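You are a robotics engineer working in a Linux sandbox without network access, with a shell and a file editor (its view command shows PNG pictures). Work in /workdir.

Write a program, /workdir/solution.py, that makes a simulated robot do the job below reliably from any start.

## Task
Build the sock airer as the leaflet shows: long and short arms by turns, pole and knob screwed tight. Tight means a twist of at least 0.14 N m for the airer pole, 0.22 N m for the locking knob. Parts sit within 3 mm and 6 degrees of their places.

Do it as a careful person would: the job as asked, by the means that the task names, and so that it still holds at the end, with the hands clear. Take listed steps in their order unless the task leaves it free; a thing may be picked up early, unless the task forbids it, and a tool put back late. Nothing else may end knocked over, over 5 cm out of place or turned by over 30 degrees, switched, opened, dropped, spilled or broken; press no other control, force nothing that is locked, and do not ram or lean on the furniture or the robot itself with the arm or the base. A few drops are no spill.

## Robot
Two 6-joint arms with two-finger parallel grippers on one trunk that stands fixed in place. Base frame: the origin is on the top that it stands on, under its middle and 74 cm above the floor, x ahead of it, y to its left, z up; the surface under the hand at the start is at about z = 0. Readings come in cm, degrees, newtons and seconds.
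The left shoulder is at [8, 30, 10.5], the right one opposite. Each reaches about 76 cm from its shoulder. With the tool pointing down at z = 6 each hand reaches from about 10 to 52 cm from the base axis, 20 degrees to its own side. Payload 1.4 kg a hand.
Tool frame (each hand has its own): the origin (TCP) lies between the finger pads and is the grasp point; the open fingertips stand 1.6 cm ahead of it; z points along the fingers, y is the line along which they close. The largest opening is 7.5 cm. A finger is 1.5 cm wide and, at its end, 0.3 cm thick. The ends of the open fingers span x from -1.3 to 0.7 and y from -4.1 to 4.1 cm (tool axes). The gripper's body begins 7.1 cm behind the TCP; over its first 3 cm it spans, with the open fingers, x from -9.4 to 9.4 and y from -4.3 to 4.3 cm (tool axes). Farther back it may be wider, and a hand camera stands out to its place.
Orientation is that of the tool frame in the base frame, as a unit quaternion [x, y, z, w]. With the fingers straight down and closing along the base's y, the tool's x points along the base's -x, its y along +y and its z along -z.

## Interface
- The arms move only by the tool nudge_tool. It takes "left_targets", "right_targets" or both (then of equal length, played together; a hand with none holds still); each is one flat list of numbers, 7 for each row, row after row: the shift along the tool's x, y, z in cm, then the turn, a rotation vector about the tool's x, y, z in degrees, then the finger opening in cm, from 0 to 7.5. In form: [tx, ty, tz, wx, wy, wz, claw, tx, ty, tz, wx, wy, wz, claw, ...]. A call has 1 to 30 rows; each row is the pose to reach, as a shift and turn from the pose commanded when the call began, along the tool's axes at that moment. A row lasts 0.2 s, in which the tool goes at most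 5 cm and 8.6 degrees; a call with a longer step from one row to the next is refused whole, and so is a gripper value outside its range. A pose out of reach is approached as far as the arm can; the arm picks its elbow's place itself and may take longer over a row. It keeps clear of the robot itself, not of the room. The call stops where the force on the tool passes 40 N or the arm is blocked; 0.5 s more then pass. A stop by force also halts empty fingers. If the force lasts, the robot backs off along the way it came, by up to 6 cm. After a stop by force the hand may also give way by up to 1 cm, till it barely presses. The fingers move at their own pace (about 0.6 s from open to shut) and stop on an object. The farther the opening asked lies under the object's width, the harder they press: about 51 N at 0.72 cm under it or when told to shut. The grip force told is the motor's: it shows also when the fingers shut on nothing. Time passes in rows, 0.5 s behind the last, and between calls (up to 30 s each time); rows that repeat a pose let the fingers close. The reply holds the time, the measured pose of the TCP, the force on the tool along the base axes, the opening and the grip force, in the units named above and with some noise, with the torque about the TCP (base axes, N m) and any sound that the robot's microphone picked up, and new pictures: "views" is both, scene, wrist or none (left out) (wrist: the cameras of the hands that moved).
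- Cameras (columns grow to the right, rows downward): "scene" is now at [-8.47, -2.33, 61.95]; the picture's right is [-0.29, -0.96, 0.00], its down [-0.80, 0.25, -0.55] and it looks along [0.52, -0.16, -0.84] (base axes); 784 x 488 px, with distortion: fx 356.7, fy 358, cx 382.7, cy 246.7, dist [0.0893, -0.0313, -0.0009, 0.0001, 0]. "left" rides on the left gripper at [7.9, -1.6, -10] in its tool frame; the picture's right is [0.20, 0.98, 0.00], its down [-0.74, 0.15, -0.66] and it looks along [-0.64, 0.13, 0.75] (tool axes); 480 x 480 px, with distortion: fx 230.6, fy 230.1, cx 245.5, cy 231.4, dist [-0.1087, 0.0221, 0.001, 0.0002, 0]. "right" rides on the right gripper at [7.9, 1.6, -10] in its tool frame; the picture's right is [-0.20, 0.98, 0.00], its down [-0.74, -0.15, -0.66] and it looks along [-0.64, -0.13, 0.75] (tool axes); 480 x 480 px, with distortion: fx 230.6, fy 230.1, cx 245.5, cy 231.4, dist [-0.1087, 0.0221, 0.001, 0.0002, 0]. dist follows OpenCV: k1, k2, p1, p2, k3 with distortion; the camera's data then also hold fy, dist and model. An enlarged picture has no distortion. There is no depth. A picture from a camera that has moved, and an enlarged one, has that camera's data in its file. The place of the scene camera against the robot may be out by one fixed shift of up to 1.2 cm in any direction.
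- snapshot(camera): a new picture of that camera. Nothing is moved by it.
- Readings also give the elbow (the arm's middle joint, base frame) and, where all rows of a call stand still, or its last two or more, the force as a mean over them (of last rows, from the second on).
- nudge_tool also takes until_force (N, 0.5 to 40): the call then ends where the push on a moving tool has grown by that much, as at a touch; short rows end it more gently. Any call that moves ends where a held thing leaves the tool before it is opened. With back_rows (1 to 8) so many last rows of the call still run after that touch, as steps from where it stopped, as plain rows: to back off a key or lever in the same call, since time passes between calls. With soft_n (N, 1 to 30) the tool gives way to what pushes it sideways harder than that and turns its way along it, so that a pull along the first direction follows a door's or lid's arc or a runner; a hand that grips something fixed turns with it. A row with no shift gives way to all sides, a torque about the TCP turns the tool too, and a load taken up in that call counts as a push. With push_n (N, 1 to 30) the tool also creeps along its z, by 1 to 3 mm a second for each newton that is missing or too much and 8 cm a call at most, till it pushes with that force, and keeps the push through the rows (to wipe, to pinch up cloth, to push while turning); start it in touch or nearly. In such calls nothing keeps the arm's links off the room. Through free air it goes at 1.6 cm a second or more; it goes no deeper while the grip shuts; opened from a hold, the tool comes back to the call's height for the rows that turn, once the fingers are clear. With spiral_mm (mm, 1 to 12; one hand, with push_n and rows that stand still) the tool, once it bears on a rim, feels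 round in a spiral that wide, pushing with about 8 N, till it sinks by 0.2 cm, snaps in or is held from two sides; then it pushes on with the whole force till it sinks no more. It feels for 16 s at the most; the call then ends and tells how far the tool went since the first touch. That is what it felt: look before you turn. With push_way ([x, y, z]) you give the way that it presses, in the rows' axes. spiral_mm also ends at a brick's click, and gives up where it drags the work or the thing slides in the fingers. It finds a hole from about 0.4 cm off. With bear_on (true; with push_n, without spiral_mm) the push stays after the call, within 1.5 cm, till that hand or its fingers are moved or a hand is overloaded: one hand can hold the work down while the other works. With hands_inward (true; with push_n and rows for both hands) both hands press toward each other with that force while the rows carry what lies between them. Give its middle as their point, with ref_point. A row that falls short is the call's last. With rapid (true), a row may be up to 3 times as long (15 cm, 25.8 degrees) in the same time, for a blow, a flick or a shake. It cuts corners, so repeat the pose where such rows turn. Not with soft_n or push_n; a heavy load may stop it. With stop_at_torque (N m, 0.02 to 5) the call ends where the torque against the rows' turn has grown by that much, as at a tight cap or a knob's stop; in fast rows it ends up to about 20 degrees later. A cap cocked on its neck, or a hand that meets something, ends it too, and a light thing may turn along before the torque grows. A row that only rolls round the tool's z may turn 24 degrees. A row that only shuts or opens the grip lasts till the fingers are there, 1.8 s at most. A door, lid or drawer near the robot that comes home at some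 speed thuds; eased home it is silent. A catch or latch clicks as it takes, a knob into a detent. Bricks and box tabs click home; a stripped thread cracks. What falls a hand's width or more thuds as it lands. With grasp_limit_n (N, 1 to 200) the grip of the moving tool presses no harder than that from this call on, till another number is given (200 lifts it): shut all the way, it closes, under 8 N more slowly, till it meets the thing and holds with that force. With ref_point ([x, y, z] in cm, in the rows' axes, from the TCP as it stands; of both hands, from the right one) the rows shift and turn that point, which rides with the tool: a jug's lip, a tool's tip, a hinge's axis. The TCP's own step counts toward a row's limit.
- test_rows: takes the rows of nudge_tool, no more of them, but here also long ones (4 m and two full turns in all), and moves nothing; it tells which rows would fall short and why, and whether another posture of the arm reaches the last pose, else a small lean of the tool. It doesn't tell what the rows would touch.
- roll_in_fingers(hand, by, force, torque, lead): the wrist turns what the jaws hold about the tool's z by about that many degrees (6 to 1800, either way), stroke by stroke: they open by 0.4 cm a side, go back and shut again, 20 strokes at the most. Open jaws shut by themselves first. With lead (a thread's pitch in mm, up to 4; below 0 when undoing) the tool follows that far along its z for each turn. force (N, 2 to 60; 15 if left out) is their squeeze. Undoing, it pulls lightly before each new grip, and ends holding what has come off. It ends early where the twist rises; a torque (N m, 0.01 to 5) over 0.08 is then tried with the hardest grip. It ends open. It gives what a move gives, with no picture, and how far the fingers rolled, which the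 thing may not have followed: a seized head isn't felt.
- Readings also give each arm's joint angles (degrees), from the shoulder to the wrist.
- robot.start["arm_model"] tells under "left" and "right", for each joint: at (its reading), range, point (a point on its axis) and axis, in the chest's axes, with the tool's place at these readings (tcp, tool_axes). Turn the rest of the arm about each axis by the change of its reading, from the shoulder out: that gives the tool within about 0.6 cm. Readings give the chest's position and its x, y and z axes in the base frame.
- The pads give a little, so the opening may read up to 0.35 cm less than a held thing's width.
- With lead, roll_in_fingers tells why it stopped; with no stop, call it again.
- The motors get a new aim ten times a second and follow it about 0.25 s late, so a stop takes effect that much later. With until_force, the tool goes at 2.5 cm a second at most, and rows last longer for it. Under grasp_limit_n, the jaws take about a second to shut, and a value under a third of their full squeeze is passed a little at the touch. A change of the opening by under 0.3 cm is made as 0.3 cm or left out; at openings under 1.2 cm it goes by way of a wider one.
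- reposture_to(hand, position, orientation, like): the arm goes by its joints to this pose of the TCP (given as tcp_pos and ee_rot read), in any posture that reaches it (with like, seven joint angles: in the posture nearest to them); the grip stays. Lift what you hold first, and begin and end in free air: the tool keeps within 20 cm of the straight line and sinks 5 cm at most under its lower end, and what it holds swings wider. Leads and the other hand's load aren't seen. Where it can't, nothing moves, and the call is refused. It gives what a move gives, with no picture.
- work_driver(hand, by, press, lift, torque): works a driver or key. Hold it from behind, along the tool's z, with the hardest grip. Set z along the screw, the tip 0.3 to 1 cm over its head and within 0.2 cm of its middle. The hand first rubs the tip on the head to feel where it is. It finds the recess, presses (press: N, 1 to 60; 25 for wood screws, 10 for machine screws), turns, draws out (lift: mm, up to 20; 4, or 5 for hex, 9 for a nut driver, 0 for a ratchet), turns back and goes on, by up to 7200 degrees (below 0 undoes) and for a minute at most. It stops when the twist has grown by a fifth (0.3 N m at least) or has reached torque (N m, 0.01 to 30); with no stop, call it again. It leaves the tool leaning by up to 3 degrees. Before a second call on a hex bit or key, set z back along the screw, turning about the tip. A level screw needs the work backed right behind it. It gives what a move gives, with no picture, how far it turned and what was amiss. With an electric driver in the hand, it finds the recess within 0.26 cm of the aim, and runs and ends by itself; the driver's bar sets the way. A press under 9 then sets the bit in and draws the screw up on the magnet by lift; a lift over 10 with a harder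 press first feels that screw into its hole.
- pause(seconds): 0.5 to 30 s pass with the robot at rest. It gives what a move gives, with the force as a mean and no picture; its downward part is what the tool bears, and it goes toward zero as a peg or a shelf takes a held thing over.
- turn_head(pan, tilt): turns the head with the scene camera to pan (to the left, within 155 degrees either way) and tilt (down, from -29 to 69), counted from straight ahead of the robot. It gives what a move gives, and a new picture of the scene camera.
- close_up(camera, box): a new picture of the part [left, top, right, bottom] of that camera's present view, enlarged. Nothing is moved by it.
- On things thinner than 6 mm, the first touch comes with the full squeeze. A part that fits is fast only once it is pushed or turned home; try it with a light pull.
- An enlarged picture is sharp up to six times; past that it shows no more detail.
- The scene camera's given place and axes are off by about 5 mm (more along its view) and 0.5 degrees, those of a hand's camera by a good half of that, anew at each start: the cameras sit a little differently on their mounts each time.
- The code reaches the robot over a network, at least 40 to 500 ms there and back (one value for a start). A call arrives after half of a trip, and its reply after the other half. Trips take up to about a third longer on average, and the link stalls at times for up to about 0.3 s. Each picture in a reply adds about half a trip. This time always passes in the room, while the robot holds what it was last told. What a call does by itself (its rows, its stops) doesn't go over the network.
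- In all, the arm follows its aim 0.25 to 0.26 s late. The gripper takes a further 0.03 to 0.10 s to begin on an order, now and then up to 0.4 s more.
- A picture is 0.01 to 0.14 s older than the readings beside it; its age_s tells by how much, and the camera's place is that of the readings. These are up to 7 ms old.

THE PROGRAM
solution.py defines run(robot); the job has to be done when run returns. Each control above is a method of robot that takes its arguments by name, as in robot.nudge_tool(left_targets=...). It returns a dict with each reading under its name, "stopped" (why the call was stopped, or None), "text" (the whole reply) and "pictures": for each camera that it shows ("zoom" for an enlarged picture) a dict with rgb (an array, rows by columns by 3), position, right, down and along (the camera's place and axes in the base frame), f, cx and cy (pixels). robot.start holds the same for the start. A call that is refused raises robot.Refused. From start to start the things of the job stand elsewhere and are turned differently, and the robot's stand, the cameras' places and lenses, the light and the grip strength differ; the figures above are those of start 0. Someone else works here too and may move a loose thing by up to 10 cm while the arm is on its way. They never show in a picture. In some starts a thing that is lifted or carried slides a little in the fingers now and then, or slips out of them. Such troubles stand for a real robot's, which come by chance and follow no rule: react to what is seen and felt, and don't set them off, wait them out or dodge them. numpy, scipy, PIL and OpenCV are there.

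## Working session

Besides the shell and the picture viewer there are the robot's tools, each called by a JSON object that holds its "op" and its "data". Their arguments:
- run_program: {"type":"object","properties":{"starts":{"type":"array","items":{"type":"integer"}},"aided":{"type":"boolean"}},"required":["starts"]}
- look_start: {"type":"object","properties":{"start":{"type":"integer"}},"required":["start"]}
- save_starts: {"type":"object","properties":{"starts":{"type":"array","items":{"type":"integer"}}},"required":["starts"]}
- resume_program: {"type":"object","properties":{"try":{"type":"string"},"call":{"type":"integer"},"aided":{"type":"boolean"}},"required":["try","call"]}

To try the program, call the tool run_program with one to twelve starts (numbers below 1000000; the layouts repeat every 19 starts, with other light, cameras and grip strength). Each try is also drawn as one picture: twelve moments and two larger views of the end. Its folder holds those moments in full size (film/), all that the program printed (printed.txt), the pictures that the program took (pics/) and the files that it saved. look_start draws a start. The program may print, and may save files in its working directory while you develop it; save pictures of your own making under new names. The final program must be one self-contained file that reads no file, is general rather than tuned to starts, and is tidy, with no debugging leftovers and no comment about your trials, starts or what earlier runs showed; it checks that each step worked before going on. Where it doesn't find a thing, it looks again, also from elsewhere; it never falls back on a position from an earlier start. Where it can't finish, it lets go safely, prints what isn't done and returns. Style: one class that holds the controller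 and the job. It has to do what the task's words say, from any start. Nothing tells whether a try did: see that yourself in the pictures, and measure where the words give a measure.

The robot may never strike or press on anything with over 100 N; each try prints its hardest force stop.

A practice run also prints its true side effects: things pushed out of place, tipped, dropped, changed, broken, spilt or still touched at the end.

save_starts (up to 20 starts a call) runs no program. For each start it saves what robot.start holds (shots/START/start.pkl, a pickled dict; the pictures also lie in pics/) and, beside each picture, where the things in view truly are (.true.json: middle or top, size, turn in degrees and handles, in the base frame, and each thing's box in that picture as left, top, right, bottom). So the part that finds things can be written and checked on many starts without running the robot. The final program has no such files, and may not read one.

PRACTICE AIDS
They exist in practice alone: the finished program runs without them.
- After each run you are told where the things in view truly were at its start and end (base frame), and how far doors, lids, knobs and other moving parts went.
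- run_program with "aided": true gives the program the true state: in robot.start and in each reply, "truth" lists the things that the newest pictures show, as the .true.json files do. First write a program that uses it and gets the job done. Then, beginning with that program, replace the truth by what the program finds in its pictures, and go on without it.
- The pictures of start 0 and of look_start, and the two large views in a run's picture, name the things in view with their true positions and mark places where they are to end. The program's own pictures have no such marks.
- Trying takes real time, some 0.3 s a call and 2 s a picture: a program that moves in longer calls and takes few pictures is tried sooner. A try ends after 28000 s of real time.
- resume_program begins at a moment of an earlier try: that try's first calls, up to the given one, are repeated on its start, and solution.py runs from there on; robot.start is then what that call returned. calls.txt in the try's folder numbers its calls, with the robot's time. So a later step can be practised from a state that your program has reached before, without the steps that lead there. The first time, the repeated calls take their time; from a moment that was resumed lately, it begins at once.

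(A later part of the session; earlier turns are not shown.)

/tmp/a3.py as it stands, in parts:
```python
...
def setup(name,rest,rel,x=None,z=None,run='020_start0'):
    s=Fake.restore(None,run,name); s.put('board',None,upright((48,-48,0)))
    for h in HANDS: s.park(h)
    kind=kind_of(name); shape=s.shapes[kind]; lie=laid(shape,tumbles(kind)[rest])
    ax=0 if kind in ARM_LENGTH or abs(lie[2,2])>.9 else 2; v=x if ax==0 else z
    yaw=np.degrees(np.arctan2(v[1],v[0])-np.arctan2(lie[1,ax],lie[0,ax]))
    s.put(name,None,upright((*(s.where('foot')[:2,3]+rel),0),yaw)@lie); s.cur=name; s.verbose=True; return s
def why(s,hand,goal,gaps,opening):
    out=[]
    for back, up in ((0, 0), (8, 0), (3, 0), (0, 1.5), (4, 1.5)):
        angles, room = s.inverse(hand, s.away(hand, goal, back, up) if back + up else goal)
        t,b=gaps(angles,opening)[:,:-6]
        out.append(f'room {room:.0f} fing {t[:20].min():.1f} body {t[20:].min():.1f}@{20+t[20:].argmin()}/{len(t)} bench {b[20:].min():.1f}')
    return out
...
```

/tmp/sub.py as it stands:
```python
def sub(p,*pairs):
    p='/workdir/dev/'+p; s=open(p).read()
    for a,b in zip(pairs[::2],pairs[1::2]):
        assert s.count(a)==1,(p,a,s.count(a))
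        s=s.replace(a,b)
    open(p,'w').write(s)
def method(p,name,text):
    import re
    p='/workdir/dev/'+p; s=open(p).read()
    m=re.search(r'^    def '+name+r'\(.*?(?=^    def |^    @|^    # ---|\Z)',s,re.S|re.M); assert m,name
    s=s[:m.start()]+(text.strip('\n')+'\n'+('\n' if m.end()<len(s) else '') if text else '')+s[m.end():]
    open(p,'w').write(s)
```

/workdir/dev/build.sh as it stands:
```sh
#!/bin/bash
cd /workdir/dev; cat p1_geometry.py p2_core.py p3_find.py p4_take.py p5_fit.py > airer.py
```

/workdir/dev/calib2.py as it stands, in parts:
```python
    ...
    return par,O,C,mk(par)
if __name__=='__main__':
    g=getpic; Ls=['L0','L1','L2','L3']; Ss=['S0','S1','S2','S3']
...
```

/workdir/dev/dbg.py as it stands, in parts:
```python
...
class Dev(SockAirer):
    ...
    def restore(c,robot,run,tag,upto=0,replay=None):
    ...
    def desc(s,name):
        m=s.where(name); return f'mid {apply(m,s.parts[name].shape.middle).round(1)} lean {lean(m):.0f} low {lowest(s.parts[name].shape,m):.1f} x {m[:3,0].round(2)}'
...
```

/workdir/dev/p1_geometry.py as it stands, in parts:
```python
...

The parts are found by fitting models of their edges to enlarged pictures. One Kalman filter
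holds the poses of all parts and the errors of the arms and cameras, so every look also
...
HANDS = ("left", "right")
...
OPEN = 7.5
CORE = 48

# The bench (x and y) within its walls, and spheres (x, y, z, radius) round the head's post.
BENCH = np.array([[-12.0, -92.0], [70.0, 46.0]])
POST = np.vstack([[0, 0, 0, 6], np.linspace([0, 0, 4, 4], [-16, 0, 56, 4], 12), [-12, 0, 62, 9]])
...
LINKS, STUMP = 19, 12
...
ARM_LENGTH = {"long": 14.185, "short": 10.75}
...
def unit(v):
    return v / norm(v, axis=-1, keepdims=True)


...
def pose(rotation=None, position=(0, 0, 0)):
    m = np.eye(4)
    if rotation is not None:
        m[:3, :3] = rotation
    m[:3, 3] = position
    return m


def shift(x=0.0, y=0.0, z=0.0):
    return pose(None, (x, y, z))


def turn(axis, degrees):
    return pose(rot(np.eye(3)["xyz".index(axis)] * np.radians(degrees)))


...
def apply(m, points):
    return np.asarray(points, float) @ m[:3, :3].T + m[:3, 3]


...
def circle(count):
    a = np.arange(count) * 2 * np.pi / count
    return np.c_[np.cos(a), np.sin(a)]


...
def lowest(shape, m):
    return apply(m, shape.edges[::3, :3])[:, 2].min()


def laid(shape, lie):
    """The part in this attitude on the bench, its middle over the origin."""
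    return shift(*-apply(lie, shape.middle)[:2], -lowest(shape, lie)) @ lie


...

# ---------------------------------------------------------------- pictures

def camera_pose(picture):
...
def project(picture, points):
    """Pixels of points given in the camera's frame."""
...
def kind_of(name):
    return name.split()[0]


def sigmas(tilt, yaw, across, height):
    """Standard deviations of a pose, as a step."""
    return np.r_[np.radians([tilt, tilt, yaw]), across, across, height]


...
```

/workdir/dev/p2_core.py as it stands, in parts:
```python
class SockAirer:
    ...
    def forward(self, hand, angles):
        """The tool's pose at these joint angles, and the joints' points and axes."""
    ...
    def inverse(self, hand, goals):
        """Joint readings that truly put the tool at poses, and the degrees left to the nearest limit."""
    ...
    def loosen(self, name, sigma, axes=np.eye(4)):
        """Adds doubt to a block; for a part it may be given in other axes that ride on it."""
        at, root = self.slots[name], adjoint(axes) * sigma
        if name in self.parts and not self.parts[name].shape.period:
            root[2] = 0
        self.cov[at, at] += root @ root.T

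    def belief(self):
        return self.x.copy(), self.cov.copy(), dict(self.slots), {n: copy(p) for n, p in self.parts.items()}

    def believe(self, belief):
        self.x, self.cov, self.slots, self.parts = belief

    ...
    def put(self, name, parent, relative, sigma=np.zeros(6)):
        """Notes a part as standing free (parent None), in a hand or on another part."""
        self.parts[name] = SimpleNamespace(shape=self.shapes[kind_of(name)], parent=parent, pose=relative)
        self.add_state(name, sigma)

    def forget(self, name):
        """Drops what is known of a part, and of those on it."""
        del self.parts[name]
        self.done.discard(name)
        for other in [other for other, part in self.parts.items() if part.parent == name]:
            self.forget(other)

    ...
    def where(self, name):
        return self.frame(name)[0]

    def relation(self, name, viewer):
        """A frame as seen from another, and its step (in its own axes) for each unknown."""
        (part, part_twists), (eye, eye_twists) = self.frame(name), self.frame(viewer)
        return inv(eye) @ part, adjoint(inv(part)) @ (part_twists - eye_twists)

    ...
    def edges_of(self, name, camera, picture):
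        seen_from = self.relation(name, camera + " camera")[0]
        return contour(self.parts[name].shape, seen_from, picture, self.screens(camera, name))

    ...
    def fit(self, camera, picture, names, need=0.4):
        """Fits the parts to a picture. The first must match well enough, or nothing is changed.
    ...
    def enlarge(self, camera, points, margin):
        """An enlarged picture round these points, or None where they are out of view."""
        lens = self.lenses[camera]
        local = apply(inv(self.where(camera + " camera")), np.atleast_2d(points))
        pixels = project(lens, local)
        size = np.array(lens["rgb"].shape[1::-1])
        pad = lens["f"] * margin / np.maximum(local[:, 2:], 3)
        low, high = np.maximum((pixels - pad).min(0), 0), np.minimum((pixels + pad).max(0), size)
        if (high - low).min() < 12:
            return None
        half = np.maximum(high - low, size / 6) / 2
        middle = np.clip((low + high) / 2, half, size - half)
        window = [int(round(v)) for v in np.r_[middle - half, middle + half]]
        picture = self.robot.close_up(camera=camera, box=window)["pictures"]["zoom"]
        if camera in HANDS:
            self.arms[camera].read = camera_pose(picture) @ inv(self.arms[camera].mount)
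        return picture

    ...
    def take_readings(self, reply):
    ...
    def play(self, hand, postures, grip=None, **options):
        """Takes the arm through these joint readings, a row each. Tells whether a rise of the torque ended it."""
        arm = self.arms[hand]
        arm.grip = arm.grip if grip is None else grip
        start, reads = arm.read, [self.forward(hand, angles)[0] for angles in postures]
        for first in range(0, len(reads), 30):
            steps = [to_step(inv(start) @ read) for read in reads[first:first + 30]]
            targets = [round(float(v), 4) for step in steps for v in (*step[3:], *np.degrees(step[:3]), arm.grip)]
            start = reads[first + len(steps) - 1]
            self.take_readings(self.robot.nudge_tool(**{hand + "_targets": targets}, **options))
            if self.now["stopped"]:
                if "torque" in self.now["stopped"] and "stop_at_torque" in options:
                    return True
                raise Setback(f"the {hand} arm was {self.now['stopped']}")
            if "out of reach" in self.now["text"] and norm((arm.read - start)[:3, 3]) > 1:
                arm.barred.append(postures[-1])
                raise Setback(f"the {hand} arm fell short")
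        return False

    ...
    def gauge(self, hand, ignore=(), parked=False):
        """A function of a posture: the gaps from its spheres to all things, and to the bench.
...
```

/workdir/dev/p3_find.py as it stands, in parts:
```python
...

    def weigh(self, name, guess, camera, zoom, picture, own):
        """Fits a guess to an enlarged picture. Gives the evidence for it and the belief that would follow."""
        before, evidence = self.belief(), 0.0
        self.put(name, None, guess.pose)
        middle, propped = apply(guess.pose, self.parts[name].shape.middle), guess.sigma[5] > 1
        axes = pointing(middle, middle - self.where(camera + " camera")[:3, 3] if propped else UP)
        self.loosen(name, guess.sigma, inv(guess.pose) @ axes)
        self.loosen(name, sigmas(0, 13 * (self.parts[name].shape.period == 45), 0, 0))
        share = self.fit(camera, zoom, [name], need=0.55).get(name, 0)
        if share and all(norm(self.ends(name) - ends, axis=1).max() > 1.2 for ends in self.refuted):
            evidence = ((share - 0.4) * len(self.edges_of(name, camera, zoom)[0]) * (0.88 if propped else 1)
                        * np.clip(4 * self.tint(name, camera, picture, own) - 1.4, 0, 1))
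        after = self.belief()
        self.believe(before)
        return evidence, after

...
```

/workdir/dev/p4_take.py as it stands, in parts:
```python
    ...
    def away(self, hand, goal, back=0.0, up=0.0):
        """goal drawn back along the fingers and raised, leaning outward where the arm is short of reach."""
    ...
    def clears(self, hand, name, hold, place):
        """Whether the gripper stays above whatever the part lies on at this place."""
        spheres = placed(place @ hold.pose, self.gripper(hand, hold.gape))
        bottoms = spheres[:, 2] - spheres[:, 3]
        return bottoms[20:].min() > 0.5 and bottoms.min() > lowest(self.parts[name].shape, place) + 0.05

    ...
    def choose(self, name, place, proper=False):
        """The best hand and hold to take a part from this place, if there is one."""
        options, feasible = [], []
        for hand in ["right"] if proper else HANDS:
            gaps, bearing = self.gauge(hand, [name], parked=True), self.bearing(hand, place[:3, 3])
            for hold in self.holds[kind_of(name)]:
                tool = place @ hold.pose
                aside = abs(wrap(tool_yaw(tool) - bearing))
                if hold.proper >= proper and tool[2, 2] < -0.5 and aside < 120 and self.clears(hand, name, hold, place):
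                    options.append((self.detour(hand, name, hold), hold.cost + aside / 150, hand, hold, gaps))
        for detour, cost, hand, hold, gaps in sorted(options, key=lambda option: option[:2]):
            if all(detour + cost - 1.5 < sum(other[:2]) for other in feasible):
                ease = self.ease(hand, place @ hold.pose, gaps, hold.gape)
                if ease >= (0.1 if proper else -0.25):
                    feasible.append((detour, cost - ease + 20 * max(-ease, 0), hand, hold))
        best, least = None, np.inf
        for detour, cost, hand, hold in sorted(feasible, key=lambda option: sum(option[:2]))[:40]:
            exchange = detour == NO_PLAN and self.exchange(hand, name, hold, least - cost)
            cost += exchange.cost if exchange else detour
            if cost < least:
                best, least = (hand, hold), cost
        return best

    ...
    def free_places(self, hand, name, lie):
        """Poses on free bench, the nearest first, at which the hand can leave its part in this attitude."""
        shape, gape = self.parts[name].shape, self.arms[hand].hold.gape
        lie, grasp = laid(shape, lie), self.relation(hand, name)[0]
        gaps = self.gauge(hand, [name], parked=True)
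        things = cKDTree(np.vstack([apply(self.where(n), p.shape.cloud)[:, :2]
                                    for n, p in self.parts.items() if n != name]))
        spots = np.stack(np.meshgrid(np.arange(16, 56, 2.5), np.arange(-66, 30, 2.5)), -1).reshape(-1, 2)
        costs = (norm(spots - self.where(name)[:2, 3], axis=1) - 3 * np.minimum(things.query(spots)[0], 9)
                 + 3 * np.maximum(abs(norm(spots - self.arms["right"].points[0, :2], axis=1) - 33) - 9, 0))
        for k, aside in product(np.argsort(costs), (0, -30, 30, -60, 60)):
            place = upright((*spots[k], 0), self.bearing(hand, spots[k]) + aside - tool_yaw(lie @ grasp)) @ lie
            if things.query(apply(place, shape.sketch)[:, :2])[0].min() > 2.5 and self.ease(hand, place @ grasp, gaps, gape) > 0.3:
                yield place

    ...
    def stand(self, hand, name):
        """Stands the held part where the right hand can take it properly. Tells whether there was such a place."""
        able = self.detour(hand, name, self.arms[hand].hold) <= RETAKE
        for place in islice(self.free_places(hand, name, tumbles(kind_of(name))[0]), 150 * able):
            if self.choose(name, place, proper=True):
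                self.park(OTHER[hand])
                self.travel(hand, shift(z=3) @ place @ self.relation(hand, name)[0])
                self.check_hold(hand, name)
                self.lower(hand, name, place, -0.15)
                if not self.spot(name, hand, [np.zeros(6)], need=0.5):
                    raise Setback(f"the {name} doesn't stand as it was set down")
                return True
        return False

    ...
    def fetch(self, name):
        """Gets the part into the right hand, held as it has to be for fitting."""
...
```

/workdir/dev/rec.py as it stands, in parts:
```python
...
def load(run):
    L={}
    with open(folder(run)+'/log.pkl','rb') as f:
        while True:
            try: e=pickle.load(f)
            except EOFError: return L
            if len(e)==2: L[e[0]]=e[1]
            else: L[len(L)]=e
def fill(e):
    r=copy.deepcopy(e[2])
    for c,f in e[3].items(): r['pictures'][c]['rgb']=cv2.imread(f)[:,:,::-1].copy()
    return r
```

```bash
cd /workdir; python - <<'E'
import sys; sys.path.insert(0,'/tmp')
from sub import *
sub('p4_take.py','(0, -30, 30, -60, 60)):','(0, -30, 30, -60, 60, -85, 85, -105, 105)):','150 * able','400 * able',
'''                if hold.proper >= proper and tool[2, 2] < -0.5 and aside < 120 and self.clears(hand, name, hold, place):
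''','''                if hold.proper >= proper and tool[2, 2] < -0.5 and aside < 120 and self.clears(hand, name, hold, place):
''')
E
cd dev; ./build.sh; cat > /tmp/a4.py <<'E'
import sys; sys.path.insert(0,'/tmp')
from a3 import *
import traceback
for name,rest,rel,x,z in [('cover',0,(10,14),(.5,-.9),None),('knob',3,(10,-8),None,(-.9,-.4)),('short 3',1,(-16,-6),(1,.1),None)]:
    s=setup(name,rest,rel,x,z)
    route=s.route
    def r(hand,end,opening):
        try: return route(hand,end,opening)
        except Setback:
            g=s.gauge(hand)
            for a in (s.arms[hand].angles,end):
                t,b=g(a,opening); print('  ',a.round(0),s.forward(hand,a)[0][:3,3].round(1),'min',t.min().round(1),'@',t.argmin(),len(t),'links',t[-LINKS:-5].round(1))
            raise
    s.route=r
    try: s.fetch(name); print('ok')
    except Setback as e: print(e)
for name,rest,rel,x,z in [('short 3',2,(-10,-12),(-1,-.2),None),('short 3',3,(-12,-8),(.9,.4),None),('short 1',1,(-16,-5),(1,.1),None)]:
    s=setup(name,rest,rel,x,z); P=s.where(name); print(name,s.desc(name),s.choose(name,P) is not None)
    o=[]
    for hand in HANDS:
        gaps=s.gauge(hand,[name],parked=True)
        for h in s.holds['short']:
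            if (P@h.pose)[2,2]<-.5 and s.clears(hand,name,h,P):
                e=min(min((s.inverse(hand,g)[1]-3)/10,gaps(s.inverse(hand,g)[0],h.gape)[0,:-6].min()) for g in [P@h.pose,s.away(hand,P@h.pose,8)])
                o.append((e,hand,h,gaps))
    for e,hand,h,gaps in sorted(o,key=lambda x:-x[0])[:3]: print('   ',hand,round(e,2),h.pose[:3,3].round(1),why(s,hand,P@h.pose,gaps,h.gape)[:2])
E
python /tmp/a4.py
```

```text
-- pick cover right from None mid [43.5 -4.5  0.6] lean 0 low 0.0 x [ 0.49 -0.87  0.  ] hold [-0.4 -0.3  2.1] tilt 35 proper
ok
-- pick knob right from None mid [ 43.5 -26.5   1.6] lean 69 low 0.0 x [-0.33 -0.15 -0.93] hold [-0.9 -0.2  2.4] tilt 80 
   [-114.   18.   72.   71.   89.   -2.] [ -9.3 -65.5  17.5] min 11.2 @ 53 54 links [58.9 50.6 46.9 43.3 39.  34.8 30.7 30.7 29.5 28.4 27.1 25.9 24.8 23.6]
   [ 18.  28.  76.  75. 106. -11.] [ 41.5 -23.9  10.4] min -1.5 @ 26 54 links [ 3.2 22.3 27.  31.7 32.6 29.6 27.1 27.1 25.6 24.4 23.2 22.3 21.6 21. ]
there is no clear way for the right hand
neither hand can take the short 3
short 3 mid [ 23.5 -30.5   0.4] lean 90 low 0.0 x [-0.98 -0.2   0.  ] False
    right -0.46 [ 6.1 -1.4 -0.6] ['room 26 fing 3.8 body -0.3@35/48 bench 5.9', 'room 11 fing 2.8 body -0.5@25/48 bench 13.2']
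    right -0.89 [ 4.8 -1.4 -0.6] ['room 30 fing 4.5 body -0.8@35/48 bench 7.9', 'room 24 fing 2.6 body -0.9@22/48 bench 12.2']
    right -1.03 [ 4.  -1.4 -0.6] ['room 25 fing 2.8 body -0.4@34/48 bench 5.9', 'room 11 fing 2.4 body -1.0@28/48 bench 13.2']
short 3 mid [ 21.5 -26.5   1.6] lean 176 low 0.0 x [0.91 0.41 0.07] False
    right -1.28 [ 4.7 -0.  -1.8] ['room 28 fing 3.7 body -1.3@35/48 bench 6.8', 'room 9 fing 2.6 body -1.0@33/48 bench 13.2']
    right -1.31 [ 2.3 -0.  -1.8] ['room 28 fing 5.2 body -1.3@29/48 bench 6.7', 'room 9 fing 2.9 body -0.5@23/48 bench 13.1']
    right -1.34 [ 7.9 -0.  -1.8] ['room 29 fing 2.1 body -1.2@29/48 bench 7.7', 'room 25 fing 1.6 body -1.3@20/48 bench 11.9']
short 1 mid [ 17.5 -23.5   0.4] lean 90 low 0.0 x [1.  0.1 0. ] True
    right -1.22 [ 5.7  1.4 -0.6] ['room 16 fing 3.4 body -1.2@31/48 bench 4.9', 'room 13 fing 0.1 body 0.5@22/48 bench 9.7']
    right -1.25 [ 4.8  1.4 -0.6] ['room 27 fing 3.8 body -0.4@35/48 bench 5.9', 'room 10 fing 2.2 body -1.3@28/48 bench 13.0']
    right -1.28 [ 2.4  1.4 -0.6] ['room 26 fing 1.4 body 0.0@34/48 bench 5.9', 'room 8 fing 2.4 body -1.3@28/48 bench 12.8']
```

```bash
cd /workdir; python - <<'E'
import sys; sys.path.insert(0,'/tmp')
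from sub import *
sub('p1_geometry.py','''# ---------------------------------------------------------------- pictures
''','''def turnovers(kind):
    """Turns of a part about its centre that give the attitudes for which it is easily mistaken."""
    if kind in ARM_LENGTH:
        spins = [turn("x", roll) for roll in range(0, 360, 45)]
    else:
        spins = [np.eye(4)] + [turn(axis, tilt) for axis in "xy" for tilt in (-30, 30)]
    return [turn("y", flip) @ spin for flip in (0, 180) for spin in spins]


# ---------------------------------------------------------------- pictures
''')
sub('p3_find.py','''    def weigh(self, name, guess, camera, zoom, picture, own):''','''    def turn_over(self, name, camera, picture, share):
        """Tries whether a part matches the picture better in another attitude. Gives its best match."""
        for _ in range(2):
            part, best = self.parts[name], None
            centre = shift(*part.shape.sketch[:CORE].mean(0))
            for spin in turnovers(kind_of(name)) if share < SURE else ():
                before = self.belief()
                self.put(name, part.parent, part.pose @ centre @ spin @ inv(centre))
                self.loosen(name, [0.2, 0.12, 0.12, 1.0, 1.0, 1.0], centre)
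                shares = self.fit(camera, picture, [name], need=max(share + 0.04, 0.45))
                if shares:
                    share, best = shares[name], self.belief()
                self.believe(before)
            if best is None:
                break
            self.believe(best)
        return share

    def weigh(self, name, guess, camera, zoom, picture, own):''')
sub('p1_geometry.py','CORE = 48\n','CORE = 48\n# The shares of its edges at which a part counts as seen, and as seen beyond doubt.\nSEEN, SURE = 0.62, 0.75\n')
E
cd dev; ./build.sh; cat > /tmp/t1.py <<'E'
import sys; sys.path.insert(0,'/workdir/dev')
from dbg import *
import time,airer
def at(run,tag,n):
    s=Dev.restore(None,run,tag); L=rec.load(run); s.quiet=True
    for k in range(s.robot.n+1,n):
        if L[k][0]=='nudge_tool' and not isinstance(L[k][2],str): s.take_readings(L[k][2])
    pic=rec.fill(L[n])['pictures']; return s,list(pic.values())[0]
def draw(s,name,cam,pic):
    im=pic['rgb'][:,:,::-1].copy(); pts,_=s.edges_of(name,cam,pic)
    for a in project(pic,apply(s.relation(name,cam+' camera')[0],pts)): cv2.circle(im,(int(a[0]*16),int(a[1]*16)),14,(0,0,255),-1,cv2.LINE_AA,4)
    return cv2.resize(im,(int(400*im.shape[1]/im.shape[0]),400))
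def frompose(s,name,mid,x,lean_):
    pass
if __name__=='__main__':
    ims=[]
    for run,tag,n,name,cam in [('027_start159','rec68',None,'pole','x')][:0]: pass
    # 159: replay first recovery up to the identification, with the old code's belief
    import airer_027
    for run,tag,upto,n,name,cam in [('027_start159','rec31',51,51,'pole','scene'),('027_start159','rec31',56,56,'pole','right')]:
        s,pic=at(run,tag,n); s.forget(name) if name in s.parts else None
        shape=s.shapes['pole']; P=shift(40.1,-27.7,0)@turn('z',float(sys.argv[1]))@laid(shape,turn('y',90)); s.put(name,None,P,sigmas(.5,3,.5,.1)); 
        s.arms['right'].hold=None
        sh=s.fit(cam,pic,[name],need=.1).get(name,0); ims.append(draw(s,name,cam,pic)); t=time.time()
        r=s.turn_over(name,cam,pic,sh); print(run,n,'%.2f -> %.2f'%(sh,r),s.desc(name),'%.1fs'%(time.time()-t)); ims.append(draw(s,name,cam,pic))
    cv2.imwrite('/workdir/ov/m.png',np.hstack(ims))
E
python /tmp/t1.py -76
```

```text
027_start159 51 0.34 -> 0.92 mid [ 40.3 -31.1   1.4] lean 98 low -0.2 x [-0.03  0.13 -0.99] 1.2s
027_start159 56 0.43 -> 0.61 mid [ 37.5 -17.4  -0.6] lean 88 low -2.2 x [ 0.01 -0.04  1.  ] 2.5s
```

View /workdir/ov/m.png

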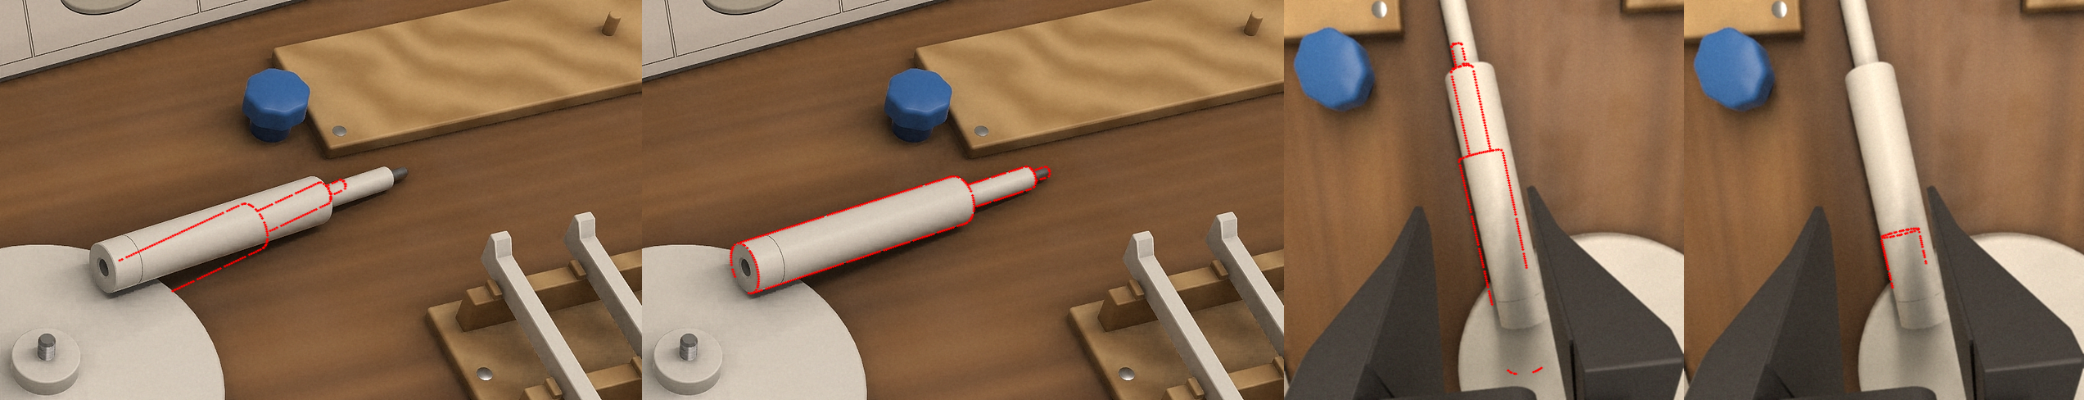

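```bash
cd /workdir; python - <<'E'
import sys; sys.path.insert(0,'/tmp')
from sub import *
method('p3_find.py','turn_over','''
    def evidence(self, name, camera, picture, share):
        """How much speaks for a fit: many matching edges, and a place above the bench."""
        sunk = lowest(self.parts[name].shape, self.where(name)) < -1.2
        return 0 if sunk else max(share - 0.35, 0) * len(self.edges_of(name, camera, picture)[0])

    def turn_over(self, name, camera, picture, share):
        """Tries whether a part matches the picture better in another attitude. Gives its best match."""
        most = self.evidence(name, camera, picture, share)
        for _ in range(3):
            part, best = self.parts[name], None
            centre = shift(*part.shape.sketch[:CORE].mean(0))
            for spin in turnovers(kind_of(name)) if share < SURE else ():
                before = self.belief()
                self.put(name, part.parent, part.pose @ centre @ spin @ inv(centre))
                self.loosen(name, [0.2, 0.12, 0.12, 1.0, 1.0, 1.0], centre)
                match = self.fit(camera, picture, [name]).get(name, 0)
                evidence = self.evidence(name, camera, picture, match)
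                if evidence > 1.1 * most:
                    most, share, best = evidence, match, self.belief()
                self.believe(before)
            if best is None:
                break
            self.believe(best)
        return share
''')
E
cd dev; ./build.sh; cat > /tmp/t2.py <<'E'
import sys; sys.path.insert(0,'/tmp')
from t1 import *
def arm_at(s,name,mid,x,lean_):
    x=unit(np.array(x,float)); yaw=np.degrees(np.arctan2(x[1],x[0])); R=turn('z',yaw)@turn('y',-np.degrees(np.arcsin(x[2])))@turn('x',lean_)
    sh=s.shapes[kind_of(name)]; return shift(*(np.array(mid)-apply(R,sh.middle)))@R
ims=[]
cases=[('027_start159','rec31',56,'pole','right',None),
 ('027_start155','long 2',284,'long 2','left',((30.8,13,3),(-1,.06,0),0)),
 ('027_start155','long 2',298,'long 2','left',((30.8,13,2.3),(-.99,-.01,.12),163)),
 ('027_start155','long 2',279,'long 2','left',((36.1,13.1,1.6),(-1,.02,.04),177))]
L=rec.load('027_start155'); zs=[n for n in range(130,300) if L[n][0]=='close_up' and L[n][1]['camera']=='scene' and (n>270 or n<175)]
print(zs)
for run,tag,n,name,cam,g in cases:
    s,pic=at(run,tag,n); s.forget(name) if name in s.parts else None
    P=arm_at(s,name,*g) if g else shift(40.1,-27.7,0)@turn('z',-76)@laid(s.shapes['pole'],turn('y',90))
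    s.put(name,None,P,sigmas(.5,3,.5,.1))
    sh=s.fit(cam,pic,[name],need=.1).get(name,0); a=draw(s,name,cam,pic); t=time.time()
    r=s.turn_over(name,cam,pic,sh); print(run,n,'%.2f -> %.2f'%(sh,r),s.desc(name),'%.1fs'%(time.time()-t)); ims.append(np.vstack([a,draw(s,name,cam,pic)]))
cv2.imwrite('/workdir/ov/m.png',np.hstack(ims))
E
python /tmp/t2.py
```

```text
[130, 131, 132, 133, 134, 135, 136, 137, 138, 139, 140, 142, 158, 160, 161, 162, 163, 164, 165, 166, 167, 168, 169, 171, 172, 173, 174, 274, 292, 293, 296]
027_start159 56 0.43 -> 0.43 mid [ 40.  -27.7   1.1] lean 90 low -0.2 x [-0.    0.01 -1.  ] 1.3s
027_start155 284 0.44 -> 0.84 mid [29.9 14.5  2.7] lean 38 low 1.0 x [ 1.   -0.07 -0.01] 3.3s
027_start155 298 0.33 -> 0.94 mid [28.  10.7  6. ] lean 157 low 3.7 x [-1.    0.08 -0.05] 7.3s
027_start155 279 0.18 -> 0.18 mid [36.  13.1  1.6] lean 176 low 0.0 x [-1.    0.08  0.04] 2.0s
```

View /workdir/ov/m.png

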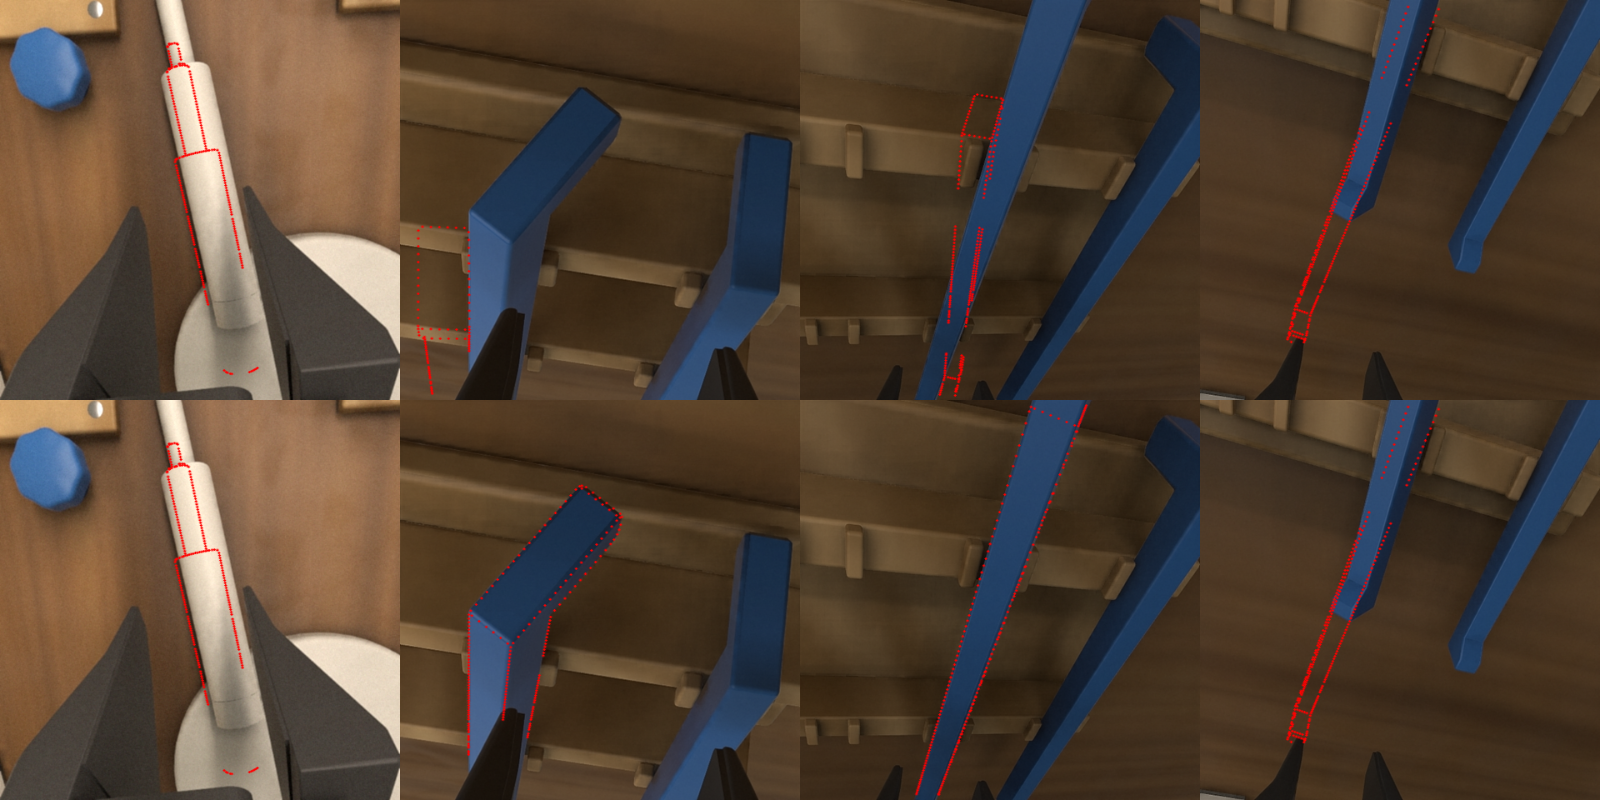

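```bash
cd /workdir/dev; wc -l p*.py airer.py fallback_024.py; cat build.sh; cmp ../solution.py fallback_024.py && echo same
```

```text
   583 p1_geometry.py
   474 p1_v1.py
   456 p2_core.py
   384 p2_v1.py
   232 p3_find.py
   458 p3_job.py
   458 p3_v1.py
   253 p4_take.py
   343 p5_fit.py
  1867 airer.py
  1799 fallback_024.py
  7307 total
#!/bin/bash
cd /workdir/dev; cat p1_geometry.py p2_core.py p3_find.py p4_take.py p5_fit.py > airer.py
same
```

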